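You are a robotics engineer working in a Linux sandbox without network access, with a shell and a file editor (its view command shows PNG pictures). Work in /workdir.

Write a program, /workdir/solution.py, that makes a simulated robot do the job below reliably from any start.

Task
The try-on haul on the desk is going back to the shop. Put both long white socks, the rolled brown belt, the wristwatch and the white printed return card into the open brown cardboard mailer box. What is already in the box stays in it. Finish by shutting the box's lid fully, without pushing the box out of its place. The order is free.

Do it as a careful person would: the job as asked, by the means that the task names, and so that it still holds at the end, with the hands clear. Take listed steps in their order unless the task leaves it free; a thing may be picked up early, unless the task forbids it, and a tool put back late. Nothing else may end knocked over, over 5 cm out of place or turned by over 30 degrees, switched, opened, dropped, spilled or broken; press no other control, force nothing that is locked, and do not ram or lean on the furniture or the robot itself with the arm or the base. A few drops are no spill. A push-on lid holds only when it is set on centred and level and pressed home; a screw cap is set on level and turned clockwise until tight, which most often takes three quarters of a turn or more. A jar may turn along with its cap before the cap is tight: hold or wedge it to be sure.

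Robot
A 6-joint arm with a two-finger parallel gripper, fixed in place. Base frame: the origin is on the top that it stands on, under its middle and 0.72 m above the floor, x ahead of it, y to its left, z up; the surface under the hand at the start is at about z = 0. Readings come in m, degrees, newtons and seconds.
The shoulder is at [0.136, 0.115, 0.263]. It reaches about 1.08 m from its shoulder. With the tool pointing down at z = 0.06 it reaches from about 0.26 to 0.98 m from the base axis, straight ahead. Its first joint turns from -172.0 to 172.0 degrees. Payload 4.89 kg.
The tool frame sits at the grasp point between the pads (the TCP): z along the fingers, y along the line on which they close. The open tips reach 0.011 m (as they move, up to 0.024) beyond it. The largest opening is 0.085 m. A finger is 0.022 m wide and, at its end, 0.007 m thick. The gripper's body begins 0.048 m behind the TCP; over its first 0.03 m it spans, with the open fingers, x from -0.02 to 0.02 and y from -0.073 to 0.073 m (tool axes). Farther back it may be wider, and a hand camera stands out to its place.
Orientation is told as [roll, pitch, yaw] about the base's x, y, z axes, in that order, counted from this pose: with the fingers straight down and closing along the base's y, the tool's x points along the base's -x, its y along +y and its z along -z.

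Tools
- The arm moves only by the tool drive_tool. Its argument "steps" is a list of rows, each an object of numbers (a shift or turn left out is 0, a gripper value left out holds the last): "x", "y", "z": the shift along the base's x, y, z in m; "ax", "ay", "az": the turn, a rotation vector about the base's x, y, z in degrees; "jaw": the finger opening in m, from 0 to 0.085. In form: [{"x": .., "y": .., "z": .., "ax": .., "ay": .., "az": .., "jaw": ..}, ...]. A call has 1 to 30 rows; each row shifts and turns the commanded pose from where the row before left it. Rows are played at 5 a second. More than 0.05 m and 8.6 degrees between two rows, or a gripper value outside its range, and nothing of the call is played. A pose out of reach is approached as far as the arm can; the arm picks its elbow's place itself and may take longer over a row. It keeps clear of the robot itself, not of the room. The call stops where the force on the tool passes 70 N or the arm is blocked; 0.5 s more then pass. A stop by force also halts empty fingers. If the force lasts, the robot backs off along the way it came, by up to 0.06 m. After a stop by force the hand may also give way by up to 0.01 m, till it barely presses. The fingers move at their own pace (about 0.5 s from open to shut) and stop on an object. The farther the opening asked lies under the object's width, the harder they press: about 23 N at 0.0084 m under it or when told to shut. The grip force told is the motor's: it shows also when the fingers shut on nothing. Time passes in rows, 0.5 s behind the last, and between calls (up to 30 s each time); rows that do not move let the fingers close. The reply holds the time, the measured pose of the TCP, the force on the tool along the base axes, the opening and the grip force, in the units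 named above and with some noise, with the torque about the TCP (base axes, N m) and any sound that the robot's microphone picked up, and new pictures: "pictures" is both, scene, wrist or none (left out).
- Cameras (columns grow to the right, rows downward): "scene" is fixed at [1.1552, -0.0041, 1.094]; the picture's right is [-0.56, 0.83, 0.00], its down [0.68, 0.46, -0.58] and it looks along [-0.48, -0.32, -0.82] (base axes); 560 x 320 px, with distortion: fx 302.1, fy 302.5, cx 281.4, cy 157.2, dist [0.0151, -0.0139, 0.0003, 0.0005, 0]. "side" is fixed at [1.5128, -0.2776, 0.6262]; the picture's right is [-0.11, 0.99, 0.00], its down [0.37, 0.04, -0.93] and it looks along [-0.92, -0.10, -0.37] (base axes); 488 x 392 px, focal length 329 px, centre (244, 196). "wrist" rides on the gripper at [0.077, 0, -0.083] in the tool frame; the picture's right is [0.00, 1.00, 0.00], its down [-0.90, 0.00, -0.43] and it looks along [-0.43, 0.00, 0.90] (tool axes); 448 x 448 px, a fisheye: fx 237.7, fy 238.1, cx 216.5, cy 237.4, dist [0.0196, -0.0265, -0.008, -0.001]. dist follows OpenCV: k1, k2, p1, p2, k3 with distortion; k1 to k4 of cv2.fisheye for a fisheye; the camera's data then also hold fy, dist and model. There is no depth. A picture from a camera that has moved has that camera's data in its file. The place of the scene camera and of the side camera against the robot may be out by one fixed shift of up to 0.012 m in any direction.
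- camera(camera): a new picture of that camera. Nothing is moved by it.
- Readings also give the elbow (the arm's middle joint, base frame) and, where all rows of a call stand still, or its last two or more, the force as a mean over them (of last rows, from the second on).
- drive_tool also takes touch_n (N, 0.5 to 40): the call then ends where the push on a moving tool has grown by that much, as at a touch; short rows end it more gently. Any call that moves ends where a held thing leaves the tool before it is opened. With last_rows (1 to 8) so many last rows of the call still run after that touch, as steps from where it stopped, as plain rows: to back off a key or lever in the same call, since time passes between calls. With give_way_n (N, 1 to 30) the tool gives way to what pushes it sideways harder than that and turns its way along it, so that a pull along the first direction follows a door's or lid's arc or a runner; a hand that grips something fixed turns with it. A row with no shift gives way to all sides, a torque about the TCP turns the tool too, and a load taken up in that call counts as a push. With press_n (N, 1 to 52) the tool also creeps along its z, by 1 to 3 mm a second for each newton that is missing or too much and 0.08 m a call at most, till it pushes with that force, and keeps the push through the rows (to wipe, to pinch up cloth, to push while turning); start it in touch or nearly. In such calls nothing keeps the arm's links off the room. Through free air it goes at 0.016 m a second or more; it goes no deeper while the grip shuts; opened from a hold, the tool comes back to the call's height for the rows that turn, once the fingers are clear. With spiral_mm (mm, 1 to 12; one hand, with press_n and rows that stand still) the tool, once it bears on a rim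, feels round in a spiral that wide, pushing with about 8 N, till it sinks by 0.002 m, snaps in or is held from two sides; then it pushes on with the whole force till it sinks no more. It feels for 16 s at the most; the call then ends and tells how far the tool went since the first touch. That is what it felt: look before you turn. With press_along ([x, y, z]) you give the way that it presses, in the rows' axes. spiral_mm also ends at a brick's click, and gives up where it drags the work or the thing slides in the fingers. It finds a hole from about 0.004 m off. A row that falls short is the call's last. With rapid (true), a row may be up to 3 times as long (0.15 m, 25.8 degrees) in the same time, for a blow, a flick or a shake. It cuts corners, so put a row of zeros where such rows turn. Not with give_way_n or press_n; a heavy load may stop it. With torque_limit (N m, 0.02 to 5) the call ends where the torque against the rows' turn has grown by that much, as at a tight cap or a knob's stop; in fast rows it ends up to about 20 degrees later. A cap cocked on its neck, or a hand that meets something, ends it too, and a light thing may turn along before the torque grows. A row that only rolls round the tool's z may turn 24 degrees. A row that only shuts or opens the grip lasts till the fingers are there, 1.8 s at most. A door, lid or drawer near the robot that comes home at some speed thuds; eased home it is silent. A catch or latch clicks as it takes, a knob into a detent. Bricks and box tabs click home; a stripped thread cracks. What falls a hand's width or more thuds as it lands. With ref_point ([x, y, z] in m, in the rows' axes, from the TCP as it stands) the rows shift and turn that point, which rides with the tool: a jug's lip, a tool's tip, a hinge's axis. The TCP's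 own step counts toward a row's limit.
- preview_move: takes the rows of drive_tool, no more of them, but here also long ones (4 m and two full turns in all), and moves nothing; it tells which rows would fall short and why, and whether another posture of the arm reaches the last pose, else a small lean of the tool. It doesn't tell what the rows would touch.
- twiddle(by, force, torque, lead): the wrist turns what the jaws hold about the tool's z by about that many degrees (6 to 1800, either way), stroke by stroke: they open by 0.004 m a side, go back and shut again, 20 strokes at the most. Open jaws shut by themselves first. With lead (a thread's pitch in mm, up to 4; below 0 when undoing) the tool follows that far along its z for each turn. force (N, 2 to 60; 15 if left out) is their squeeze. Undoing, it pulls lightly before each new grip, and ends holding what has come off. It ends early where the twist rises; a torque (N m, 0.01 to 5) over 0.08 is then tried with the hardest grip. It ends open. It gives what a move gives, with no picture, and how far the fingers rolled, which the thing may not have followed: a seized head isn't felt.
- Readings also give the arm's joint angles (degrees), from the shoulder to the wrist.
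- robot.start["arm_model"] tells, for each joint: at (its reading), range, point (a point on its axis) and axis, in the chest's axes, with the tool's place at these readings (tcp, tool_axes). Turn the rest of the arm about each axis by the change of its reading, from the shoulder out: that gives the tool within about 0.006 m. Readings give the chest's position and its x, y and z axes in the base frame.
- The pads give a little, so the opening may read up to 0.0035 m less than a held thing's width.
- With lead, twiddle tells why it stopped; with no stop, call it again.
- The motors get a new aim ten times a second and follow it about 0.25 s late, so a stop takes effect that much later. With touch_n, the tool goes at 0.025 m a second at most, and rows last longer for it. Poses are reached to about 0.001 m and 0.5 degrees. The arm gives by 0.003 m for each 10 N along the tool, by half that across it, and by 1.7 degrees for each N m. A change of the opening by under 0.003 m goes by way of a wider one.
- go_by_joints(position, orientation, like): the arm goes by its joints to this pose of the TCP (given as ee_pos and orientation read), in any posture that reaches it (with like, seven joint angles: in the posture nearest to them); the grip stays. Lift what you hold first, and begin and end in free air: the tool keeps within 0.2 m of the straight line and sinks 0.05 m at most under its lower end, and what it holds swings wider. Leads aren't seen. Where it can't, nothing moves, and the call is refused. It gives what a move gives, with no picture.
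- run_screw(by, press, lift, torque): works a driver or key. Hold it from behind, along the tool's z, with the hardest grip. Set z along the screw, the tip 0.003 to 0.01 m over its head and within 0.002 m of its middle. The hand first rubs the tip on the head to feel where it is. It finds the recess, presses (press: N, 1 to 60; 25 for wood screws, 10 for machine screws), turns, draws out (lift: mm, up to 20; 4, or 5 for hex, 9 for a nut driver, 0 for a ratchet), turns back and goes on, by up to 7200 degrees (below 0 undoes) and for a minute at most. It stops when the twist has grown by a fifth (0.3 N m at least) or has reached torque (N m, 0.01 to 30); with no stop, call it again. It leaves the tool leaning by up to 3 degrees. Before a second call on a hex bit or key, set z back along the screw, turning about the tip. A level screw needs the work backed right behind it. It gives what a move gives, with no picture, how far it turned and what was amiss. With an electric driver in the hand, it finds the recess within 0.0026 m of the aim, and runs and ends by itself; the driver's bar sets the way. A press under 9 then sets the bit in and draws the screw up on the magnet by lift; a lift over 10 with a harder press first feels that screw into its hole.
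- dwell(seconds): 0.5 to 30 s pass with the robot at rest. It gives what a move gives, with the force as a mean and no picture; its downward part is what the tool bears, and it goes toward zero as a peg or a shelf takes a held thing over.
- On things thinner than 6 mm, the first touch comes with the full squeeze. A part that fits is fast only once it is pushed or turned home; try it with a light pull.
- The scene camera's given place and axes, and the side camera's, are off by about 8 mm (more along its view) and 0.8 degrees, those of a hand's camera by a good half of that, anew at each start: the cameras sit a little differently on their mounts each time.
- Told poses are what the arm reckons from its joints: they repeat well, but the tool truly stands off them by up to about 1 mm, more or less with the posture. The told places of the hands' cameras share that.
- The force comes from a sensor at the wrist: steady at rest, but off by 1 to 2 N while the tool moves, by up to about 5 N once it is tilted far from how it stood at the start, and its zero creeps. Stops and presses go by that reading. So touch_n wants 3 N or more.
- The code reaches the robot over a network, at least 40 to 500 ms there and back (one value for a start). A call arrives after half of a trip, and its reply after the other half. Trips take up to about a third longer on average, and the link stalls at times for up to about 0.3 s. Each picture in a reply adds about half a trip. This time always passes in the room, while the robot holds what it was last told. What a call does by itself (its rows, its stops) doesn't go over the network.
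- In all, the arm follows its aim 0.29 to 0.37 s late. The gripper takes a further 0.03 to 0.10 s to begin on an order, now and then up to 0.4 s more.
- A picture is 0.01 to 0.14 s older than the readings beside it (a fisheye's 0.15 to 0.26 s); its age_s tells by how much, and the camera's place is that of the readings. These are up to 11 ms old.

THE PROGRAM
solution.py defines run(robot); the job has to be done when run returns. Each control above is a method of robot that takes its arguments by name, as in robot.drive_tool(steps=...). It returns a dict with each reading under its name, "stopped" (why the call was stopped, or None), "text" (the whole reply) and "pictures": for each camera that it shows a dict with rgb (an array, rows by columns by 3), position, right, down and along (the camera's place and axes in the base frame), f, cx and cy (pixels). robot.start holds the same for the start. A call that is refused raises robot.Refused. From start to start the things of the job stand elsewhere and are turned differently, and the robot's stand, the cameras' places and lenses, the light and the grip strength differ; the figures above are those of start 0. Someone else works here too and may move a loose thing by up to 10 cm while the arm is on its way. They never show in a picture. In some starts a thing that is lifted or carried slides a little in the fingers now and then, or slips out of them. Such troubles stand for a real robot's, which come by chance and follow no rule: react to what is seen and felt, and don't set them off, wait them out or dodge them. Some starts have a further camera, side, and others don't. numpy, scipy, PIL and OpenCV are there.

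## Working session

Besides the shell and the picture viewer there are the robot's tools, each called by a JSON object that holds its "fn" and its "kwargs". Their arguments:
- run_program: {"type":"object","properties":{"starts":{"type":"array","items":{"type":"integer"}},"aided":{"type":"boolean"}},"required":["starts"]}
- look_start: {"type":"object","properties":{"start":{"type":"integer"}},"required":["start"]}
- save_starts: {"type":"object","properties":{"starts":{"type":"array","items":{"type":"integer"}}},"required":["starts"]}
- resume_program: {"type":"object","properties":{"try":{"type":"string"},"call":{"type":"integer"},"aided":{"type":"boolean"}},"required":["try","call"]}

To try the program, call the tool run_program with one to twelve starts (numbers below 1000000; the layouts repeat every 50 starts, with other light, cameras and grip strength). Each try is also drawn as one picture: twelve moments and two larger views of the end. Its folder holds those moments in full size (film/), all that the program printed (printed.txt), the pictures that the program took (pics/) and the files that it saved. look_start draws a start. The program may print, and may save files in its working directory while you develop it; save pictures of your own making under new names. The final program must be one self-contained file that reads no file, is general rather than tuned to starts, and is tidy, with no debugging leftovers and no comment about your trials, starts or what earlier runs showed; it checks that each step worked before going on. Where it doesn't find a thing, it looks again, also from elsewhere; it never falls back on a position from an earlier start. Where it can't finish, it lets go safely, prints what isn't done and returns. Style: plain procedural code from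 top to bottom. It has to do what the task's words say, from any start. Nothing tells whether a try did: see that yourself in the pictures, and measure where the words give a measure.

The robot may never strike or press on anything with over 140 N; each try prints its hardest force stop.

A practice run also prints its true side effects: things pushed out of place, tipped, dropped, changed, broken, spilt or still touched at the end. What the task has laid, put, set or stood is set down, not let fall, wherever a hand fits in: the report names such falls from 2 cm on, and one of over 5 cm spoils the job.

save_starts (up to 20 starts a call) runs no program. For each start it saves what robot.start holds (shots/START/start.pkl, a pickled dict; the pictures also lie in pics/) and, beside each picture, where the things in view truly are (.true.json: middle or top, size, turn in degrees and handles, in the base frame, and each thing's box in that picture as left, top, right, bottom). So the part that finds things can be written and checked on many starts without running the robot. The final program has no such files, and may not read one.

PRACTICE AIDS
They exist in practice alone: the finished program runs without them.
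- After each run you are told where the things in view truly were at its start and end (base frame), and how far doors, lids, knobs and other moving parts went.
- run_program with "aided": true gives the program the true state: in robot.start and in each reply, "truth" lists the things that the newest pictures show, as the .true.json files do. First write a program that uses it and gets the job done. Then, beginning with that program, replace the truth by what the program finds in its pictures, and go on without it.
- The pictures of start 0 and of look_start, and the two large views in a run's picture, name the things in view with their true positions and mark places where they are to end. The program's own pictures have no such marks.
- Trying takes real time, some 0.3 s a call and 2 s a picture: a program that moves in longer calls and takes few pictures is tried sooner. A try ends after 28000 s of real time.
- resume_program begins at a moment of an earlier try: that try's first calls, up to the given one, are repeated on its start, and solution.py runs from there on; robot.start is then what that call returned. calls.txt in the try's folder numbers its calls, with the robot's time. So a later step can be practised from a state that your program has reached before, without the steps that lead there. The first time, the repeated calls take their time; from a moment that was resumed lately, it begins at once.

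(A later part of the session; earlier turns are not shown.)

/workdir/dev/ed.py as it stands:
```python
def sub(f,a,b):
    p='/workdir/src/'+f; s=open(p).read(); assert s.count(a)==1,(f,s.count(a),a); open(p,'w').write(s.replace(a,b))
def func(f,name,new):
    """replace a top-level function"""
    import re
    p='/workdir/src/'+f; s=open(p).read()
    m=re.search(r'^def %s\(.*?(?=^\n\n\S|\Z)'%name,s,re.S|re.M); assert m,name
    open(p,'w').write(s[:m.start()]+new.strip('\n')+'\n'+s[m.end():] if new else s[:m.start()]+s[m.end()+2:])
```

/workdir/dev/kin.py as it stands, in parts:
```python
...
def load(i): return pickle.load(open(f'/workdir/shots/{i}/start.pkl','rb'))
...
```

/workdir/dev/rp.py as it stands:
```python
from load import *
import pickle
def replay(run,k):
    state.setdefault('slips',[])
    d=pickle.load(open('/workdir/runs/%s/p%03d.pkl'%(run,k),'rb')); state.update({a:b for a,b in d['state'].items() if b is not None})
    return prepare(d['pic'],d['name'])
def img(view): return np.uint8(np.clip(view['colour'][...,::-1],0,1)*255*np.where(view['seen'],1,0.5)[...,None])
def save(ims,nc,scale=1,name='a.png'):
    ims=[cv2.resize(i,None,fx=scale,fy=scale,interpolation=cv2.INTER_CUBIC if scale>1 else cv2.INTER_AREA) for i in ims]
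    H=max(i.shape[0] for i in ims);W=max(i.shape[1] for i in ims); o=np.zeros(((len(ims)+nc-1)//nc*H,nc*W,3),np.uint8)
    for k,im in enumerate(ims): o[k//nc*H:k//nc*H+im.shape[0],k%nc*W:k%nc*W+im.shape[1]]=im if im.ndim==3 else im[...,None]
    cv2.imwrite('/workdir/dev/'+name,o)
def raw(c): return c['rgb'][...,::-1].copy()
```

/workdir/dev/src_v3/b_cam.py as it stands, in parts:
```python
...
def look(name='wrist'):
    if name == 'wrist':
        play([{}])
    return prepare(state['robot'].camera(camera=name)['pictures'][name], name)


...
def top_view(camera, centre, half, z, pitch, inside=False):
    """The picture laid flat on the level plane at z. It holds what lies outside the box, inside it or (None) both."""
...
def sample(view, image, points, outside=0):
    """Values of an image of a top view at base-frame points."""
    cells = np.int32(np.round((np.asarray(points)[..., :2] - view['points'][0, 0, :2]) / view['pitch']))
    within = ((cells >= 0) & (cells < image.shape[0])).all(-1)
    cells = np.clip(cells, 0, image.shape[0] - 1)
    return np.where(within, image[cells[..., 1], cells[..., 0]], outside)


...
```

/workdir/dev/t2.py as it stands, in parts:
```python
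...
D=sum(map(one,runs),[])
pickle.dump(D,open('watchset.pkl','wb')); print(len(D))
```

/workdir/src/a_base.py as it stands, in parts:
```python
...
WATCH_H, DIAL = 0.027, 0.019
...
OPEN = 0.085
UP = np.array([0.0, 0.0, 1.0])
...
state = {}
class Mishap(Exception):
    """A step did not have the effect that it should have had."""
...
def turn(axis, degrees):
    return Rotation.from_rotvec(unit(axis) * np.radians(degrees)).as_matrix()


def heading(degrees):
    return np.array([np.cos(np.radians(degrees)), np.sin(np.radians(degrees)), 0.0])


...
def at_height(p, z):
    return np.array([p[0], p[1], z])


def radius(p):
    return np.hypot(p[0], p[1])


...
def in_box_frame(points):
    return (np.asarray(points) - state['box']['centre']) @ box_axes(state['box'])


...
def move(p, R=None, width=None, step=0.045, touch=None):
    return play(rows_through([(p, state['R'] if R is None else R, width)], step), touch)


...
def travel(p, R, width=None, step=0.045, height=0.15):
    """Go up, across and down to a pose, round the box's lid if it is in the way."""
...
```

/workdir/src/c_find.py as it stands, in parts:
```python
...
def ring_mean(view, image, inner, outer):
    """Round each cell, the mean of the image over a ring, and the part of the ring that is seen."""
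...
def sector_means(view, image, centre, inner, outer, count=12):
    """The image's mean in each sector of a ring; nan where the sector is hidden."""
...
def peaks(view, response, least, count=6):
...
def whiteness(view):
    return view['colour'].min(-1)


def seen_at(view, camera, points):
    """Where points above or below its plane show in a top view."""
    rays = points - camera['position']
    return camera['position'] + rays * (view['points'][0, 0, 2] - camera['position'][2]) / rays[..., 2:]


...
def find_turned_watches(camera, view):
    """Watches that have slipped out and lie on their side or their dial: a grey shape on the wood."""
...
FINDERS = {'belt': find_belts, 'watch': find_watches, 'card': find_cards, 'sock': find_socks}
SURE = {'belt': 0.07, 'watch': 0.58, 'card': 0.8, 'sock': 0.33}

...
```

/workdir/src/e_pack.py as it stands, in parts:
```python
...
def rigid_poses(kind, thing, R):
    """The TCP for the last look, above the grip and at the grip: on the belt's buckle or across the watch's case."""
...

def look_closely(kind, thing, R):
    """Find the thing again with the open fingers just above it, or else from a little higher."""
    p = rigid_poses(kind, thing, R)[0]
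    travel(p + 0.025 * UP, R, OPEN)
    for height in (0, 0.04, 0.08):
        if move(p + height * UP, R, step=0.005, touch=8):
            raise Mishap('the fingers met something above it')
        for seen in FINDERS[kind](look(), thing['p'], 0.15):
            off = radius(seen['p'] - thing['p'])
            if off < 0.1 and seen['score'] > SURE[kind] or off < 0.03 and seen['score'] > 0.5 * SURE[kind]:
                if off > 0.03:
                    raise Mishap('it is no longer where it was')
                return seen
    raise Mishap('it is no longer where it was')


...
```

```bash
cd /workdir/dev; cat > e1.py <<'E'
from ed import *
func('c_find.py','find_watches','''
def find_strap(camera, view, middle):
    """The black band with sharp sides that leaves a dial both ways: how clear it is, and its direction."""
    smooth = cv2.GaussianBlur(view['colour'], (0, 0), 1.0)
    black = (smooth.max(-1) < 0.4) & (np.ptp(smooth, axis=-1) < 0.3 * smooth.max(-1) + 0.01)
    lines = np.array([[(a, c, -0.005) for a in np.linspace(0.023, 0.037, 8)] for c in (-0.015, -0.007, 0, 0.007, 0.015)])
    points = seen_at(view, camera, middle + np.array([lines @ turn(UP, angle).T for angle in range(0, 360, 3)]))
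    seen = sample(view, view['seen'], points, False)
    shade = np.stack([sample(view, channel, points) for channel in cv2.split(np.log(smooth + 0.04))], -1)
    sides = np.minimum(np.linalg.norm(shade[:, [0, 4]] - shade[:, [1, 3]], axis=-1) / 0.8, 1)
    cover = np.where(seen, sample(view, black, points), 0.4)[:, 1:4].mean((1, 2))
    cover = (cover * (0.25 + 0.75 * np.where(seen[:, [0, 4]], sides, 0.5).mean((1, 2)))).reshape(2, -1).mean(0)
    weights = np.maximum(cover - 0.8 * cover.max(), 0)
    return cover.max(), np.degrees(np.angle(weights @ np.exp(2j * np.radians(np.arange(0, 180, 3))))) / 2


def find_watches(camera, centre, half):
    """Watches: a white dial with darker surroundings and a strap."""
    view = top_view(camera, centre, half, WATCH_H, 0.001 if half < 0.2 else 0.002)
    white = np.minimum(whiteness(view), 0.8)
    dial, part = ring_mean(view, white, 0, DIAL - 0.001)
    around = ring_mean(view, white, DIAL + 0.003, DIAL + 0.01)[0]
    found = []
    for p in peaks(view, np.float32((dial - around) * (part > 0.7)), 0.15):
        face = sector_means(view, white, p, 0.006, DIAL - 0.005, 6)
        rim = sector_means(view, white, p, DIAL + 0.007, DIAL + 0.013)
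        contrast = np.nanmin(face) - np.nanpercentile(rim, 88)
        strap, angle = find_strap(camera, view, p)
        if contrast > 0.12 and strap > 0.1:
            score = contrast + 0.5 * (strap - 0.3) - 0.03 * np.isnan(rim).sum()
            found.append({'p': at_height(p, 0), 'score': score, 'axis': heading(angle), 'dbg': (contrast, strap)})
    for turned in find_turned_watches(camera, view) if state['slips'] else []:
        rivals = [watch for watch in found if radius(turned['p'] - watch['p']) < 0.035]
        if all(watch['score'] < turned['score'] - 0.1 for watch in rivals):
            found = [watch for watch in found if radius(turned['p'] - watch['p']) >= 0.035] + [turned]
    return sorted(found, key=lambda thing: -thing['score'])
''')
E
python3 e1.py; cat > t.py <<'E'
from rp import *
import glob,re,sys,pickle
from multiprocessing import Pool
D=pickle.load(open('watchset.pkl','rb'))
def one(run):
    P=[d['p'] for d in D if d['run']==run]; ks=[d['k'] for d in D if d['run']==run]; out=[]
    if not P: return out
    for k in range(3,max(ks)+1):
        c=replay(run,k); z=state['p'][2]
        if state['R'][2,2]>-0.7 or state['width']<0.08: continue
        aim=state['p']-state['R'][:,2]*z/state['R'][2,2]
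        for far in (0,1):
            if far and z<0.2: continue
            r=find_watches(c,aim,0.17) if not far else find_watches(c,at_height(c['position']+0.3*c['along'],0),0.6)
            for t in r: out.append((min(radius(t['p']-p) for p in P)<0.04,far,z,t['score'],*t['dbg'],run,k,in_box_frame(t['p'])[:2]))
    return out
runs=sorted(set(d['run'] for d in D))
with Pool(2) as p: A=sum(p.map(one,runs),[])
for far in (0,1):
  for true in (1,0):
    B=sorted([a for a in A if a[0]==true and a[1]==far],key=lambda a:a[3]*(1 if true else -1))
    print('far',far,'true',true,len(B), np.percentile([b[3] for b in B],[10,50,90]) if B else '')
    for b in B[:8]: print('   z%.2f s%.2f c%.2f st%.2f'%b[2:6],*b[6:])
E
time python3 t.py 2>&1 | grep -v Warn
```

```text
far 0 true 1 189 [0.577 0.778 0.906]
   z0.05 s0.35 c0.16 st0.67 021_start29 21 [-0.381  0.352]
   z0.18 s0.37 c0.47 st0.40 015_start1 11 [-0.253  0.383]
   z0.06 s0.40 c0.52 st0.48 016_start4 21 [-0.333  0.291]
   z0.18 s0.40 c0.52 st0.38 015_start1 15 [-0.255  0.383]
   z0.05 s0.43 c0.37 st0.59 021_start21 20 [-0.337  0.454]
   z0.06 s0.45 c0.43 st0.62 015_start1 13 [-0.258  0.381]
   z0.06 s0.48 c0.48 st0.29 018_start4 20 [-0.333  0.287]
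   z0.05 s0.48 c0.17 st0.92 021_start30 17 [-0.425  0.487]
far 0 true 0 100 [-0.066  0.071  0.314]
   z0.28 s0.46 c0.70 st0.29 015_start6 8 [-0.377 -0.114]
   z0.15 s0.44 c0.67 st0.15 016_start11 8 [-0.319 -0.107]
   z0.28 s0.43 c0.66 st0.32 016_start4 5 [-0.378 -0.115]
   z0.28 s0.42 c0.66 st0.31 015_start8 8 [-0.383 -0.113]
   z0.28 s0.42 c0.65 st0.33 018_start8 8 [-0.382 -0.113]
   z0.28 s0.40 c0.64 st0.30 018_start4 8 [-0.378 -0.117]
   z0.28 s0.40 c0.64 st0.30 018_start4 5 [-0.376 -0.117]
   z0.28 s0.37 c0.61 st0.31 015_start9 8 [-0.386 -0.12 ]
far 1 true 1 106 [0.59  0.774 0.856]
   z0.28 s0.31 c0.33 st0.56 016_start4 14 [-0.327  0.282]
   z0.28 s0.36 c0.33 st0.67 018_start18 8 [-0.544  0.338]
   z0.38 s0.51 c0.56 st0.50 015_start6 3 [-0.345  0.442]
   z0.28 s0.52 c0.41 st0.62 016_start14 10 [-0.458  0.391]
   z0.28 s0.53 c0.42 st0.66 018_start14 8 [-0.459  0.391]
   z0.28 s0.54 c0.42 st0.65 016_start14 5 [-0.459  0.391]
   z0.28 s0.55 c0.42 st0.67 018_start14 5 [-0.459  0.392]
   z0.28 s0.56 c0.50 st0.72 018_start18 5 [-0.546  0.34 ]
far 1 true 0 216 [0.025 0.254 0.333]
   z0.28 s0.43 c0.63 st0.21 016_start12 5 [-0.596 -0.291]
   z0.28 s0.40 c0.59 st0.22 016_start11 5 [-0.603 -0.273]
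   z0.28 s0.40 c0.58 st0.23 016_start11 10 [-0.602 -0.273]
   z0.28 s0.39 c0.57 st0.25 021_start22 5 [-0.6   -0.276]
   z0.28 s0.39 c0.57 st0.23 015_start3 8 [-0.604 -0.283]
   z0.28 s0.38 c0.55 st0.26 021_start22 8 [-0.598 -0.275]
   z0.25 s0.38 c0.49 st0.37 016_start12 7 [-0.26   0.061]
   z0.26 s0.36 c0.34 st0.53 012_start5 7 [0.327 0.214]
real	1m53.490s
user	3m31.777s
sys	0m6.283s
```

```bash
cd /workdir/dev; cat > e1.py <<'E'
from ed import *
sub('c_find.py',", 'dbg': (contrast, strap)}","}")
sub('c_find.py',"'watch': 0.58","'watch': 0.56")
func('e_pack.py','look_closely','''
def look_closely(kind, thing, R):
    """Find the thing again with the open fingers just above it, or else from a little higher."""
    p = rigid_poses(kind, thing, R)[0]
    travel(p + 0.025 * UP, R, OPEN)
    for height in (0, 0.04, 0.08):
        if move(p + height * UP, R, step=0.005, touch=8):
            raise Mishap('the fingers met something above it')
        for seen in FINDERS[kind](look(), thing['p'], 0.15):
            if seen['score'] > 0.6 * SURE[kind] and radius(seen['p'] - thing['p']) < 0.03:
                return seen
    raise Mishap('it is no longer where it was')
''')
E
python3 e1.py; ./build.sh
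```

```text
1541 solution.py
```

{"fn": "run_program", "kwargs": {"starts": [21,26,30,32,33,34,35,36,37,38,39]}}

```text
start 21: the program ran to its end; ended at 311 s after 137 calls; force stops 0; side effects: none; picture: runs/022_start21/film.png
truly, at the start (base frame, m): white sock middle [0.327, 0.462, 0.008], its own corners (two of the hem, then the upper outer ends) [[0.194, 0.605, 0.01], [0.296, 0.39, 0.009], [0.502, 0.366, 0.01], [0.502, 0.428, 0.011]], the middle of its top edge [0.316, 0.487, 0.006], 100% lying open; mailer box middle [0.4, 0.83, 0.048], turned -90.0 degrees; white sock middle [0.29, 0.29, 0.01], its own corners (two of the hem, then the upper outer ends) [[0.164, 0.43, 0.01], [0.266, 0.215, 0.009], [0.363, 0.235, 0.032], [0.399, 0.278, 0.026]], the middle of its top edge [0.286, 0.312, 0.006], 96% lying open; rolled belt middle [0.075, 0.859, 0.019], turned -138.0 degrees; wristwatch middle [-0.007, 0.534, 0.014], turned -37.0 degrees; return card middle [0.555, 0.46, 0.0], its own corners [[0.514, 0.521, 0.0], [0.52, 0.394, 0.0], [0.596, 0.398, 0.0], [0.59, 0.525, 0.0]], 100% lying open; mailer lid middle [0.639, 0.83, 0.276], turned to 112.0 degrees (shut 0.0, open 112.0)
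truly, at the end (base frame, m): white sock middle [0.516, 0.833, 0.036], its own corners (two of the hem, then the upper outer ends) [[0.524, 0.979, 0.029], [0.481, 0.827, 0.056], [0.46, 0.813, 0.034], [0.514, 0.807, 0.025]], the middle of its top edge [0.547, 0.823, 0.037], 55% lying open; mailer box middle [0.4, 0.83, 0.048], turned -90.0 degrees; white sock middle [0.402, 0.825, 0.034], its own corners (two of the hem, then the upper outer ends) [[0.394, 0.908, 0.037], [0.343, 0.768, 0.023], [0.431, 0.892, 0.023], [0.472, 0.881, 0.034]], the middle of its top edge [0.426, 0.747, 0.044], 57% lying open; rolled belt middle [0.3, 0.778, 0.038], turned 87.0 degrees; wristwatch middle [0.319, 0.863, 0.035], turned 24.0 degrees; return card middle [0.417, 0.921, 0.04], its own corners [[0.463, 0.871, 0.069], [0.447, 0.984, 0.014], [0.372, 0.973, 0.013], [0.388, 0.858, 0.065]], 98% lying open; mailer lid middle [0.377, 0.83, 0.092], turned to -0.0 degrees (shut 0.0, open 112.0); tape measure middle [0.26, 0.67, 0.037], turned -90.0 degrees; navy shorts middle [0.401, 0.842, 0.013], its own corners (two of the hem, then the upper outer ends) [[0.301, 1.024, 0.006], [0.3, 1.015, 0.011], [0.284, 0.897, 0.017], [0.286, 0.908, 0.02]], the middle of its top edge [0.287, 0.709, 0.011], 28% lying open
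truly, parts that move: mailer lid turns from 0 (shut) to 112 (open) degrees: 112 at the start, -0 to 112 on the way, -0 at the end; wide desk drawer slides from 0 (shut) to 328 (open) mm: 0 at the start, 0 to 0 on the way, 0 at the end; parcel scale tare button slides from 0 (shut) to 2 (open) mm: -0 at the start, -0 to -0 on the way, -0 at the end; left top desk drawer slides from 0 (shut) to 367 (open) mm: 0 at the start, 0 to 0 on the way, 0 at the end
the lid is shut

start 26: the program ran to its end; ended at 362 s after 140 calls; force stops 0; side effects: none; picture: runs/022_start26/film.png
truly, at the start (base frame, m): white sock middle [0.327, 0.462, 0.008], its own corners (two of the hem, then the upper outer ends) [[0.194, 0.605, 0.01], [0.296, 0.39, 0.009], [0.502, 0.366, 0.01], [0.502, 0.428, 0.011]], the middle of its top edge [0.316, 0.487, 0.006], 100% lying open; mailer box middle [0.4, 0.83, 0.048], turned -90.0 degrees; white sock middle [0.29, 0.29, 0.01], its own corners (two of the hem, then the upper outer ends) [[0.164, 0.43, 0.01], [0.266, 0.215, 0.009], [0.363, 0.236, 0.032], [0.399, 0.278, 0.026]], the middle of its top edge [0.286, 0.312, 0.006], 96% lying open; rolled belt middle [0.094, 0.892, 0.019], turned 104.0 degrees; wristwatch middle [0.032, 0.385, 0.014], turned 1.0 degrees; return card middle [0.555, 0.46, 0.0], its own corners [[0.514, 0.521, 0.0], [0.52, 0.395, 0.0], [0.596, 0.399, 0.0], [0.59, 0.525, 0.0]], 100% lying open; mailer lid middle [0.639, 0.83, 0.276], turned to 112.0 degrees (shut 0.0, open 112.0)
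truly, at the end (base frame, m): white sock middle [0.515, 0.818, 0.037], its own corners (two of the hem, then the upper outer ends) [[0.514, 0.914, 0.045], [0.459, 0.746, 0.037], [0.53, 0.898, 0.007], [0.557, 0.863, 0.007]], the middle of its top edge [0.542, 0.755, 0.034], 52% lying open; mailer box middle [0.4, 0.83, 0.048], turned -90.0 degrees; white sock middle [0.404, 0.817, 0.034], its own corners (two of the hem, then the upper outer ends) [[0.392, 0.898, 0.035], [0.35, 0.756, 0.022], [0.447, 0.897, 0.025], [0.469, 0.878, 0.034]], the middle of its top edge [0.432, 0.743, 0.045], 57% lying open; rolled belt middle [0.302, 0.771, 0.038], turned 99.0 degrees; wristwatch middle [0.305, 0.872, 0.035], turned 31.0 degrees; return card middle [0.407, 0.918, 0.038], its own corners [[0.444, 0.86, 0.065], [0.445, 0.977, 0.017], [0.369, 0.976, 0.012], [0.368, 0.858, 0.058]], 100% lying open; mailer lid middle [0.377, 0.83, 0.092], turned to -0.0 degrees (shut 0.0, open 112.0); navy shorts middle [0.404, 0.838, 0.013], its own corners (two of the hem, then the upper outer ends) [[0.304, 1.022, 0.006], [0.303, 1.013, 0.011], [0.287, 0.895, 0.014], [0.293, 0.902, 0.018]], the middle of its top edge [0.289, 0.703, 0.011], 31% lying open; parcel scale tare button middle [0.184, 1.13, 0.019], slid to -0.0 (shut 0.0, open 0.002)
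truly, parts that move: mailer lid turns from 0 (shut) to 112 (open) degrees: 112 at the start, -0 to 112 on the way, -0 at the end; wide desk drawer slides from 0 (shut) to 328 (open) mm: 0 at the start, 0 to 0 on the way, 0 at the end; parcel scale tare button slides from 0 (shut) to 2 (open) mm: -0 at the start, -0 to -0 on the way, -0 at the end
the lid is shut

start 30: the program ran to its end; ended at 317 s after 145 calls; force stops 0; side effects: none; picture: runs/022_start30/film.png
truly, at the start (base frame, m): white sock middle [0.522, 0.06, 0.008], its own corners (two of the hem, then the upper outer ends) [[0.53, 0.255, 0.01], [0.45, 0.031, 0.009], [0.578, -0.131, 0.01], [0.622, -0.087, 0.011]], the middle of its top edge [0.532, 0.086, 0.006], 100% lying open; mailer box middle [0.834, 0.269, 0.048], turned -135.0 degrees; white sock middle [0.374, -0.035, 0.01], its own corners (two of the hem, then the upper outer ends) [[0.385, 0.153, 0.01], [0.305, -0.071, 0.009], [0.388, -0.126, 0.032], [0.443, -0.121, 0.026]], the middle of its top edge [0.388, -0.017, 0.006], 96% lying open; rolled belt middle [0.494, 0.592, 0.019], turned -43.0 degrees; wristwatch middle [0.186, 0.324, 0.014], turned -121.0 degrees; return card middle [0.682, -0.103, 0.0], its own corners [[0.697, -0.03, 0.0], [0.612, -0.124, 0.0], [0.668, -0.175, 0.0], [0.753, -0.081, 0.0]], 100% lying open; mailer lid middle [1.003, 0.1, 0.276], turned to 112.0 degrees (shut 0.0, open 112.0)
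truly, at the end (base frame, m): white sock middle [0.905, 0.193, 0.041], its own corners (two of the hem, then the upper outer ends) [[0.969, 0.254, 0.051], [0.814, 0.185, 0.03], [0.977, 0.233, 0.007], [0.985, 0.194, 0.007]], the middle of its top edge [0.873, 0.126, 0.052], 54% lying open; mailer box middle [0.834, 0.269, 0.048], turned -135.0 degrees; white sock middle [0.817, 0.276, 0.033], its own corners (two of the hem, then the upper outer ends) [[0.88, 0.32, 0.042], [0.734, 0.285, 0.025], [0.891, 0.303, 0.022], [0.921, 0.274, 0.031]], the middle of its top edge [0.769, 0.204, 0.041], 54% lying open; rolled belt middle [0.693, 0.277, 0.038], turned -126.0 degrees; wristwatch middle [0.787, 0.372, 0.034], turned -2.0 degrees; return card middle [0.914, 0.34, 0.033], its own corners [[0.916, 0.269, 0.053], [0.977, 0.371, 0.008], [0.913, 0.411, 0.012], [0.852, 0.31, 0.058]], 100% lying open; mailer lid middle [0.818, 0.285, 0.092], turned to -0.0 degrees (shut 0.0, open 112.0); navy shorts middle [0.844, 0.275, 0.013], its own corners (two of the hem, then the upper outer ends) [[0.9, 0.477, 0.006], [0.892, 0.471, 0.011], [0.799, 0.396, 0.014], [0.805, 0.397, 0.018]], the middle of its top edge [0.668, 0.254, 0.014], 29% lying open
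truly, parts that move: mailer lid turns from 0 (shut) to 112 (open) degrees: 112 at the start, -0 to 112 on the way, -0 at the end; wide desk drawer slides from 0 (shut) to 328 (open) mm: 0 at the start, 0 to 0 on the way, 0 at the end; left top desk drawer slides from 0 (shut) to 367 (open) mm: 0 at the start, 0 to 0 on the way, 0 at the end; parcel scale tare button slides from 0 (shut) to 2 (open) mm: -0 at the start, -0 to -0 on the way, -0 at the end; left middle desk drawer slides from 0 (shut) to 367 (open) mm: 0 at the start, 0 to 0 on the way, 0 at the end
the lid is shut

start 32: the program ran to its end; ended at 297 s after 142 calls; force stops 0; side effects: none; picture: runs/022_start32/film.png
truly, at the start (base frame, m): white sock middle [0.327, 0.462, 0.008], its own corners (two of the hem, then the upper outer ends) [[0.194, 0.605, 0.01], [0.296, 0.39, 0.009], [0.502, 0.366, 0.01], [0.502, 0.428, 0.011]], the middle of its top edge [0.316, 0.487, 0.006], 100% lying open; mailer box middle [0.4, 0.83, 0.048], turned -90.0 degrees; white sock middle [0.29, 0.29, 0.01], its own corners (two of the hem, then the upper outer ends) [[0.164, 0.43, 0.01], [0.266, 0.215, 0.009], [0.363, 0.235, 0.032], [0.399, 0.278, 0.026]], the middle of its top edge [0.286, 0.312, 0.006], 96% lying open; rolled belt middle [0.088, 0.738, 0.019], turned 169.0 degrees; wristwatch middle [0.044, 0.54, 0.014], turned -28.0 degrees; return card middle [0.555, 0.46, 0.0], its own corners [[0.514, 0.521, 0.0], [0.52, 0.394, 0.0], [0.596, 0.398, 0.0], [0.59, 0.525, 0.0]], 100% lying open; mailer lid middle [0.639, 0.83, 0.276], turned to 112.0 degrees (shut 0.0, open 112.0)
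truly, at the end (base frame, m): white sock middle [0.51, 0.831, 0.038], its own corners (two of the hem, then the upper outer ends) [[0.516, 0.923, 0.045], [0.447, 0.767, 0.03], [0.533, 0.916, 0.008], [0.557, 0.877, 0.007]], the middle of its top edge [0.531, 0.762, 0.045], 54% lying open; mailer box middle [0.4, 0.83, 0.048], turned -90.0 degrees; white sock middle [0.386, 0.827, 0.032], its own corners (two of the hem, then the upper outer ends) [[0.393, 0.906, 0.041], [0.324, 0.77, 0.023], [0.421, 0.917, 0.022], [0.461, 0.908, 0.033]], the middle of its top edge [0.407, 0.747, 0.04], 59% lying open; rolled belt middle [0.277, 0.778, 0.033], turned 118.0 degrees; wristwatch middle [0.305, 0.89, 0.032], turned 125.0 degrees; return card middle [0.419, 0.935, 0.034], its own corners [[0.46, 0.878, 0.058], [0.454, 0.995, 0.009], [0.378, 0.992, 0.011], [0.384, 0.875, 0.06]], 99% lying open; mailer lid middle [0.378, 0.83, 0.092], turned to -0.0 degrees (shut 0.0, open 112.0); navy shorts middle [0.402, 0.842, 0.014], its own corners (two of the hem, then the upper outer ends) [[0.292, 1.017, 0.006], [0.292, 1.008, 0.011], [0.286, 0.89, 0.015], [0.298, 0.89, 0.017]], the middle of its top edge [0.294, 0.705, 0.017], 30% lying open
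truly, parts that move: mailer lid turns from 0 (shut) to 112 (open) degrees: 112 at the start, -0 to 112 on the way, -0 at the end; wide desk drawer slides from 0 (shut) to 328 (open) mm: 0 at the start, 0 to 0 on the way, 0 at the end; parcel scale tare button slides from 0 (shut) to 2 (open) mm: -0 at the start, -0 to -0 on the way, -0 at the end
the lid is shut

start 33: the program ran to its end; ended at 335 s after 157 calls; force stops 0; side effects: none; picture: runs/022_start33/film.png
truly, at the start (base frame, m): white sock middle [0.558, 0.095, 0.008], its own corners (two of the hem, then the upper outer ends) [[0.565, 0.291, 0.01], [0.485, 0.067, 0.009], [0.613, -0.096, 0.01], [0.657, -0.052, 0.011]], the middle of its top edge [0.568, 0.121, 0.006], 100% lying open; mailer box middle [0.87, 0.304, 0.048], turned -135.0 degrees; white sock middle [0.41, 0.0, 0.01], its own corners (two of the hem, then the upper outer ends) [[0.42, 0.188, 0.01], [0.341, -0.036, 0.009], [0.423, -0.09, 0.032], [0.479, -0.086, 0.026]], the middle of its top edge [0.423, 0.019, 0.006], 96% lying open; rolled belt middle [0.632, 0.657, 0.019], turned 30.0 degrees; wristwatch middle [0.364, 0.429, 0.014], turned -80.0 degrees; return card middle [0.718, -0.067, 0.0], its own corners [[0.732, 0.006, 0.0], [0.647, -0.089, 0.0], [0.703, -0.14, 0.0], [0.788, -0.045, 0.0]], 100% lying open; mailer lid middle [1.039, 0.135, 0.276], turned to 112.0 degrees (shut 0.0, open 112.0)
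truly, at the end (base frame, m): white sock middle [0.958, 0.233, 0.037], its own corners (two of the hem, then the upper outer ends) [[1.085, 0.312, 0.021], [0.929, 0.258, 0.047], [0.909, 0.264, 0.033], [0.942, 0.218, 0.025]], the middle of its top edge [0.974, 0.198, 0.046], 54% lying open; mailer box middle [0.87, 0.304, 0.048], turned -135.0 degrees; white sock middle [0.871, 0.319, 0.033], its own corners (two of the hem, then the upper outer ends) [[0.93, 0.372, 0.039], [0.786, 0.321, 0.027], [0.953, 0.341, 0.024], [0.98, 0.32, 0.039]], the middle of its top edge [0.83, 0.244, 0.042], 57% lying open; rolled belt middle [0.755, 0.363, 0.034], turned 66.0 degrees; wristwatch middle [0.822, 0.391, 0.035], turned -5.0 degrees; return card middle [0.96, 0.368, 0.04], its own corners [[0.937, 0.305, 0.07], [1.031, 0.374, 0.02], [0.983, 0.432, 0.01], [0.889, 0.363, 0.059]], 97% lying open; mailer lid middle [0.854, 0.32, 0.092], turned to -0.0 degrees (shut 0.0, open 112.0); navy shorts middle [0.882, 0.322, 0.013], its own corners (two of the hem, then the upper outer ends) [[0.937, 0.513, 0.006], [0.936, 0.511, 0.009], [0.844, 0.445, 0.018], [0.855, 0.45, 0.018]], the middle of its top edge [0.711, 0.318, 0.009], 28% lying open
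truly, parts that move: mailer lid turns from 0 (shut) to 112 (open) degrees: 112 at the start, -0 to 112 on the way, -0 at the end; wide desk drawer slides from 0 (shut) to 328 (open) mm: 0 at the start, 0 to 0 on the way, 0 at the end; parcel scale tare button slides from 0 (shut) to 2 (open) mm: -0 at the start, -0 to -0 on the way, -0 at the end; left top desk drawer slides from 0 (shut) to 367 (open) mm: 0 at the start, 0 to 0 on the way, 0 at the end
the belt: the fingers do not hold it (opening 0.0000)
the lid is shut

start 34: the program ran to its end; ended at 294 s after 143 calls; force stops 0; side effects: none; picture: runs/022_start34/film.png
truly, at the start (base frame, m): white sock middle [0.327, 0.462, 0.008], its own corners (two of the hem, then the upper outer ends) [[0.194, 0.605, 0.01], [0.296, 0.39, 0.009], [0.502, 0.366, 0.01], [0.502, 0.428, 0.011]], the middle of its top edge [0.316, 0.487, 0.006], 100% lying open; mailer box middle [0.4, 0.83, 0.048], turned -90.0 degrees; white sock middle [0.29, 0.29, 0.01], its own corners (two of the hem, then the upper outer ends) [[0.164, 0.43, 0.01], [0.266, 0.215, 0.009], [0.363, 0.235, 0.032], [0.399, 0.278, 0.026]], the middle of its top edge [0.286, 0.312, 0.006], 96% lying open; rolled belt middle [0.103, 0.88, 0.019], turned -179.0 degrees; wristwatch middle [0.097, 0.497, 0.014], turned 117.0 degrees; return card middle [0.555, 0.46, 0.0], its own corners [[0.514, 0.521, 0.0], [0.52, 0.394, 0.0], [0.596, 0.398, 0.0], [0.59, 0.525, 0.0]], 100% lying open; mailer lid middle [0.639, 0.83, 0.276], turned to 112.0 degrees (shut 0.0, open 112.0)
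truly, at the end (base frame, m): white sock middle [0.511, 0.826, 0.039], its own corners (two of the hem, then the upper outer ends) [[0.53, 0.916, 0.049], [0.446, 0.756, 0.032], [0.528, 0.921, 0.011], [0.556, 0.887, 0.007]], the middle of its top edge [0.532, 0.755, 0.044], 51% lying open; mailer box middle [0.4, 0.83, 0.048], turned -90.0 degrees; white sock middle [0.39, 0.818, 0.033], its own corners (two of the hem, then the upper outer ends) [[0.413, 0.876, 0.039], [0.321, 0.766, 0.025], [0.408, 0.919, 0.026], [0.446, 0.903, 0.025]], the middle of its top edge [0.406, 0.735, 0.037], 56% lying open; rolled belt middle [0.31, 0.725, 0.041], turned 127.0 degrees; wristwatch middle [0.291, 0.867, 0.032], turned -155.0 degrees; return card middle [0.412, 0.956, 0.028], its own corners [[0.452, 0.898, 0.051], [0.448, 1.016, 0.004], [0.372, 1.015, 0.006], [0.376, 0.897, 0.053]], 100% lying open; mailer lid middle [0.378, 0.83, 0.092], turned to -0.0 degrees (shut 0.0, open 112.0); navy shorts middle [0.403, 0.841, 0.014], its own corners (two of the hem, then the upper outer ends) [[0.3, 1.023, 0.006], [0.299, 1.013, 0.011], [0.286, 0.894, 0.015], [0.298, 0.892, 0.018]], the middle of its top edge [0.291, 0.706, 0.01], 30% lying open; parcel scale tare button middle [0.184, 1.13, 0.019], slid to -0.0 (shut 0.0, open 0.002)
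truly, parts that move: mailer lid turns from 0 (shut) to 112 (open) degrees: 112 at the start, -0 to 112 on the way, -0 at the end; wide desk drawer slides from 0 (shut) to 328 (open) mm: 0 at the start, 0 to 0 on the way, 0 at the end; parcel scale tare button slides from 0 (shut) to 2 (open) mm: -0 at the start, -0 to -0 on the way, -0 at the end
the lid is shut

start 35: the program ran to its end; ended at 303 s after 138 calls; force stops 0; side effects: none; picture: runs/022_start35/film.png
truly, at the start (base frame, m): white sock middle [0.327, 0.512, 0.008], its own corners (two of the hem, then the upper outer ends) [[0.194, 0.655, 0.01], [0.296, 0.44, 0.009], [0.502, 0.416, 0.01], [0.502, 0.478, 0.011]], the middle of its top edge [0.316, 0.537, 0.006], 100% lying open; mailer box middle [0.4, 0.88, 0.048], turned -90.0 degrees; white sock middle [0.29, 0.34, 0.01], its own corners (two of the hem, then the upper outer ends) [[0.164, 0.48, 0.01], [0.266, 0.265, 0.009], [0.363, 0.286, 0.032], [0.399, 0.328, 0.026]], the middle of its top edge [0.286, 0.362, 0.006], 96% lying open; rolled belt middle [0.029, 0.797, 0.019], turned 148.0 degrees; wristwatch middle [0.106, 0.585, 0.014], turned 131.0 degrees; return card middle [0.555, 0.51, 0.0], its own corners [[0.514, 0.571, 0.0], [0.52, 0.445, 0.0], [0.596, 0.449, 0.0], [0.59, 0.575, 0.0]], 100% lying open; mailer lid middle [0.639, 0.88, 0.276], turned to 112.0 degrees (shut 0.0, open 112.0)
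truly, at the end (base frame, m): white sock middle [0.515, 0.839, 0.034], its own corners (two of the hem, then the upper outer ends) [[0.553, 0.95, 0.01], [0.452, 0.764, 0.056], [0.523, 0.901, 0.014], [0.553, 0.866, 0.007]], the middle of its top edge [0.539, 0.796, 0.036], 52% lying open; mailer box middle [0.4, 0.88, 0.048], turned -90.0 degrees; white sock middle [0.402, 0.872, 0.034], its own corners (two of the hem, then the upper outer ends) [[0.42, 0.936, 0.043], [0.338, 0.817, 0.027], [0.421, 0.979, 0.025], [0.455, 0.956, 0.027]], the middle of its top edge [0.424, 0.79, 0.038], 57% lying open; rolled belt middle [0.3, 0.785, 0.034], turned -75.0 degrees; wristwatch middle [0.326, 0.924, 0.033], turned 103.0 degrees; return card middle [0.419, 0.991, 0.035], its own corners [[0.452, 0.93, 0.063], [0.462, 1.044, 0.006], [0.387, 1.051, 0.008], [0.376, 0.938, 0.064]], 97% lying open; mailer lid middle [0.377, 0.88, 0.092], turned to -0.0 degrees (shut 0.0, open 112.0); navy shorts middle [0.4, 0.886, 0.013], its own corners (two of the hem, then the upper outer ends) [[0.298, 1.068, 0.006], [0.297, 1.058, 0.011], [0.281, 0.936, 0.017], [0.283, 0.938, 0.02]], the middle of its top edge [0.288, 0.753, 0.006], 30% lying open
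truly, parts that move: mailer lid turns from 0 (shut) to 112 (open) degrees: 112 at the start, -0 to 112 on the way, -0 at the end; chair-side left top drawer slides from 0 (shut) to 226 (open) mm: 0 at the start, 0 to 0 on the way, 0 at the end; parcel scale tare button slides from 0 (shut) to 2 (open) mm: -0 at the start, -0 to -0 on the way, -0 at the end; left top desk drawer slides from 0 (shut) to 367 (open) mm: 0 at the start, 0 to 0 on the way, 0 at the end
the lid is shut

start 36: the program ran to its end; ended at 336 s after 140 calls; force stops 0; side effects: none; picture: runs/022_start36/film.png
truly, at the start (base frame, m): white sock middle [0.327, 0.462, 0.008], its own corners (two of the hem, then the upper outer ends) [[0.194, 0.605, 0.01], [0.296, 0.39, 0.009], [0.502, 0.366, 0.01], [0.502, 0.428, 0.011]], the middle of its top edge [0.316, 0.487, 0.006], 100% lying open; mailer box middle [0.4, 0.83, 0.048], turned -90.0 degrees; white sock middle [0.29, 0.29, 0.01], its own corners (two of the hem, then the upper outer ends) [[0.164, 0.43, 0.01], [0.266, 0.215, 0.009], [0.363, 0.235, 0.032], [0.399, 0.278, 0.026]], the middle of its top edge [0.286, 0.312, 0.006], 96% lying open; rolled belt middle [0.025, 0.823, 0.019], turned -5.0 degrees; wristwatch middle [0.083, 0.656, 0.014], turned 117.0 degrees; return card middle [0.555, 0.46, 0.0], its own corners [[0.514, 0.521, 0.0], [0.52, 0.394, 0.0], [0.596, 0.398, 0.0], [0.59, 0.525, 0.0]], 100% lying open; mailer lid middle [0.639, 0.83, 0.276], turned to 112.0 degrees (shut 0.0, open 112.0)
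truly, at the end (base frame, m): white sock middle [0.512, 0.822, 0.041], its own corners (two of the hem, then the upper outer ends) [[0.527, 0.922, 0.032], [0.454, 0.744, 0.039], [0.527, 0.899, 0.01], [0.554, 0.866, 0.007]], the middle of its top edge [0.54, 0.762, 0.045], 49% lying open; mailer box middle [0.4, 0.83, 0.048], turned -90.0 degrees; white sock middle [0.399, 0.823, 0.034], its own corners (two of the hem, then the upper outer ends) [[0.397, 0.897, 0.041], [0.339, 0.765, 0.027], [0.422, 0.905, 0.022], [0.462, 0.89, 0.032]], the middle of its top edge [0.426, 0.74, 0.041], 55% lying open; rolled belt middle [0.3, 0.734, 0.033], turned -77.0 degrees; wristwatch middle [0.262, 0.899, 0.018], turned -98.0 degrees; return card middle [0.403, 0.934, 0.035], its own corners [[0.437, 0.874, 0.062], [0.445, 0.993, 0.018], [0.37, 0.995, 0.01], [0.362, 0.876, 0.052]], 100% lying open; mailer lid middle [0.377, 0.83, 0.092], turned to -0.0 degrees (shut 0.0, open 112.0); tape measure middle [0.254, 0.67, 0.037], turned -89.0 degrees; navy shorts middle [0.402, 0.842, 0.014], its own corners (two of the hem, then the upper outer ends) [[0.298, 1.023, 0.006], [0.298, 1.014, 0.011], [0.286, 0.895, 0.018], [0.303, 0.898, 0.022]], the middle of its top edge [0.291, 0.705, 0.007], 30% lying open; parcel scale tare button middle [0.184, 1.13, 0.019], slid to -0.0 (shut 0.0, open 0.002)
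truly, parts that move: mailer lid turns from 0 (shut) to 112 (open) degrees: 112 at the start, -0 to 112 on the way, -0 at the end; wide desk drawer slides from 0 (shut) to 328 (open) mm: 0 at the start, 0 to 0 on the way, 0 at the end; parcel scale tare button slides from 0 (shut) to 2 (open) mm: -0 at the start, -0 to -0 on the way, -0 at the end
the lid is shut

start 37: the program ran to its end; ended at 300 s after 141 calls; force stops 0; side effects: none; picture: runs/022_start37/film.png
truly, at the start (base frame, m): white sock middle [0.327, 0.462, 0.008], its own corners (two of the hem, then the upper outer ends) [[0.194, 0.605, 0.01], [0.296, 0.39, 0.009], [0.502, 0.366, 0.01], [0.502, 0.428, 0.011]], the middle of its top edge [0.316, 0.487, 0.006], 100% lying open; mailer box middle [0.4, 0.83, 0.048], turned -90.0 degrees; white sock middle [0.29, 0.29, 0.01], its own corners (two of the hem, then the upper outer ends) [[0.164, 0.43, 0.01], [0.266, 0.215, 0.009], [0.363, 0.236, 0.032], [0.399, 0.278, 0.026]], the middle of its top edge [0.286, 0.312, 0.006], 96% lying open; rolled belt middle [0.104, 0.732, 0.019], turned 142.0 degrees; wristwatch middle [0.086, 0.445, 0.014], turned -59.0 degrees; return card middle [0.555, 0.46, 0.0], its own corners [[0.514, 0.521, 0.0], [0.52, 0.395, 0.0], [0.596, 0.399, 0.0], [0.59, 0.525, 0.0]], 100% lying open; mailer lid middle [0.639, 0.83, 0.276], turned to 112.0 degrees (shut 0.0, open 112.0)
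truly, at the end (base frame, m): white sock middle [0.507, 0.849, 0.04], its own corners (two of the hem, then the upper outer ends) [[0.554, 1.0, 0.016], [0.454, 0.835, 0.05], [0.47, 0.796, 0.029], [0.521, 0.796, 0.021]], the middle of its top edge [0.534, 0.853, 0.032], 66% lying open; mailer box middle [0.4, 0.83, 0.048], turned -90.0 degrees; white sock middle [0.387, 0.827, 0.033], its own corners (two of the hem, then the upper outer ends) [[0.387, 0.903, 0.04], [0.325, 0.774, 0.026], [0.426, 0.913, 0.023], [0.467, 0.906, 0.036]], the middle of its top edge [0.407, 0.746, 0.04], 61% lying open; rolled belt middle [0.299, 0.732, 0.037], turned -69.0 degrees; wristwatch middle [0.301, 0.892, 0.031], turned -58.0 degrees; return card middle [0.415, 0.941, 0.034], its own corners [[0.456, 0.886, 0.06], [0.449, 1.001, 0.008], [0.373, 0.997, 0.009], [0.38, 0.881, 0.061]], 99% lying open; mailer lid middle [0.377, 0.83, 0.092], turned to -0.0 degrees (shut 0.0, open 112.0); navy shorts middle [0.403, 0.839, 0.014], its own corners (two of the hem, then the upper outer ends) [[0.291, 1.013, 0.006], [0.29, 1.002, 0.011], [0.29, 0.883, 0.015], [0.299, 0.882, 0.017]], the middle of its top edge [0.293, 0.704, 0.01], 30% lying open
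truly, parts that move: mailer lid turns from 0 (shut) to 112 (open) degrees: 112 at the start, -0 to 112 on the way, -0 at the end; parcel scale tare button slides from 0 (shut) to 2 (open) mm: -0 at the start, -0 to -0 on the way, -0 at the end
the lid is shut

start 38: the program ran to its end; ended at 309 s after 137 calls; force stops 0; side effects: none; picture: runs/022_start38/film.png
truly, at the start (base frame, m): white sock middle [0.593, 0.131, 0.008], its own corners (two of the hem, then the upper outer ends) [[0.6, 0.326, 0.01], [0.521, 0.102, 0.009], [0.649, -0.061, 0.01], [0.693, -0.016, 0.011]], the middle of its top edge [0.603, 0.157, 0.006], 100% lying open; mailer box middle [0.905, 0.34, 0.048], turned -135.0 degrees; white sock middle [0.445, 0.035, 0.01], its own corners (two of the hem, then the upper outer ends) [[0.455, 0.223, 0.01], [0.376, -0.001, 0.009], [0.459, -0.055, 0.032], [0.514, -0.051, 0.026]], the middle of its top edge [0.458, 0.054, 0.006], 96% lying open; rolled belt middle [0.445, 0.546, 0.019], turned 125.0 degrees; wristwatch middle [0.335, 0.364, 0.014], turned 48.0 degrees; return card middle [0.753, -0.032, 0.0], its own corners [[0.767, 0.041, 0.0], [0.682, -0.053, 0.0], [0.739, -0.104, 0.0], [0.824, -0.01, 0.0]], 100% lying open; mailer lid middle [1.074, 0.171, 0.276], turned to 112.0 degrees (shut 0.0, open 112.0)
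truly, at the end (base frame, m): white sock middle [0.996, 0.262, 0.034], its own corners (two of the hem, then the upper outer ends) [[1.097, 0.372, 0.028], [0.977, 0.287, 0.052], [0.932, 0.263, 0.034], [0.963, 0.222, 0.016]], the middle of its top edge [1.016, 0.237, 0.03], 59% lying open; mailer box middle [0.905, 0.34, 0.048], turned -135.0 degrees; white sock middle [0.902, 0.317, 0.034], its own corners (two of the hem, then the upper outer ends) [[0.957, 0.378, 0.033], [0.819, 0.31, 0.023], [0.984, 0.36, 0.024], [1.008, 0.327, 0.047]], the middle of its top edge [0.872, 0.248, 0.046], 57% lying open; rolled belt middle [0.796, 0.367, 0.039], turned 29.0 degrees; wristwatch middle [0.886, 0.436, 0.03], turned -178.0 degrees; return card middle [0.987, 0.4, 0.032], its own corners [[0.968, 0.332, 0.056], [1.058, 0.411, 0.014], [1.006, 0.467, 0.009], [0.916, 0.387, 0.049]], 100% lying open; mailer lid middle [0.889, 0.356, 0.092], turned to -0.0 degrees (shut 0.0, open 112.0); navy shorts middle [0.91, 0.342, 0.014], its own corners (two of the hem, then the upper outer ends) [[0.958, 0.545, 0.006], [0.95, 0.538, 0.011], [0.86, 0.455, 0.016], [0.848, 0.441, 0.018]], the middle of its top edge [0.738, 0.325, 0.007], 30% lying open; parcel scale tare button middle [0.964, 0.704, 0.019], slid to -0.0 (shut 0.0, open 0.002)
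truly, parts that move: mailer lid turns from 0 (shut) to 112 (open) degrees: 112 at the start, -0 to 112 on the way, -0 at the end; wide desk drawer slides from 0 (shut) to 328 (open) mm: 0 at the start, 0 to 0 on the way, 0 at the end; parcel scale tare button slides from 0 (shut) to 2 (open) mm: -0 at the start, -0 to -0 on the way, -0 at the end
the lid is shut

start 39: the program ran to its end; ended at 352 s after 157 calls; force stops 0; side effects: none; picture: runs/022_start39/film.png
truly, at the start (base frame, m): white sock middle [0.593, 0.131, 0.008], its own corners (two of the hem, then the upper outer ends) [[0.6, 0.326, 0.01], [0.521, 0.102, 0.009], [0.649, -0.061, 0.01], [0.693, -0.017, 0.011]], the middle of its top edge [0.603, 0.157, 0.006], 100% lying open; mailer box middle [0.905, 0.339, 0.048], turned -135.0 degrees; white sock middle [0.445, 0.035, 0.01], its own corners (two of the hem, then the upper outer ends) [[0.455, 0.223, 0.01], [0.376, -0.001, 0.009], [0.459, -0.055, 0.032], [0.514, -0.051, 0.026]], the middle of its top edge [0.458, 0.054, 0.006], 96% lying open; rolled belt middle [0.519, 0.502, 0.019], turned -9.0 degrees; wristwatch middle [0.305, 0.37, 0.014], turned 26.0 degrees; return card middle [0.753, -0.032, 0.0], its own corners [[0.767, 0.041, 0.0], [0.682, -0.054, 0.0], [0.739, -0.104, 0.0], [0.824, -0.01, 0.0]], 100% lying open; mailer lid middle [1.074, 0.171, 0.276], turned to 112.0 degrees (shut 0.0, open 112.0)
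truly, at the end (base frame, m): white sock middle [0.978, 0.261, 0.039], its own corners (two of the hem, then the upper outer ends) [[1.057, 0.306, 0.047], [0.883, 0.263, 0.03], [1.055, 0.302, 0.007], [1.05, 0.265, 0.007]], the middle of its top edge [0.938, 0.198, 0.053], 51% lying open; mailer box middle [0.905, 0.339, 0.048], turned -135.0 degrees; white sock middle [0.891, 0.347, 0.034], its own corners (two of the hem, then the upper outer ends) [[0.946, 0.402, 0.04], [0.809, 0.358, 0.026], [0.981, 0.381, 0.023], [1.001, 0.342, 0.034]], the middle of its top edge [0.843, 0.277, 0.04], 60% lying open; rolled belt middle [0.768, 0.35, 0.038], turned -122.0 degrees; wristwatch middle [0.865, 0.442, 0.033], turned 163.0 degrees; return card middle [0.986, 0.401, 0.038], its own corners [[0.988, 0.331, 0.063], [1.047, 0.43, 0.009], [0.983, 0.47, 0.013], [0.924, 0.371, 0.067]], 98% lying open; mailer lid middle [0.889, 0.355, 0.092], turned to -0.0 degrees (shut 0.0, open 112.0); tape measure middle [0.693, 0.325, 0.037], turned -135.0 degrees; navy shorts middle [0.914, 0.346, 0.014], its own corners (two of the hem, then the upper outer ends) [[0.969, 0.548, 0.006], [0.962, 0.542, 0.011], [0.867, 0.464, 0.014], [0.87, 0.455, 0.016]], the middle of its top edge [0.739, 0.326, 0.013], 29% lying open
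truly, parts that move: mailer lid turns from 0 (shut) to 112 (open) degrees: 112 at the start, -0 to 112 on the way, -0 at the end; wide desk drawer slides from 0 (shut) to 328 (open) mm: 0 at the start, 0 to 0 on the way, 0 at the end; parcel scale tare button slides from 0 (shut) to 2 (open) mm: -0 at the start, -0 to -0 on the way, -0 at the end; left top desk drawer slides from 0 (shut) to 367 (open) mm: 0 at the start, 0 to 0 on the way, 0 at the end
the belt: stopped in row 8: the held thing left the tool; the commanded pose is now the measured one
the lid is shut
```

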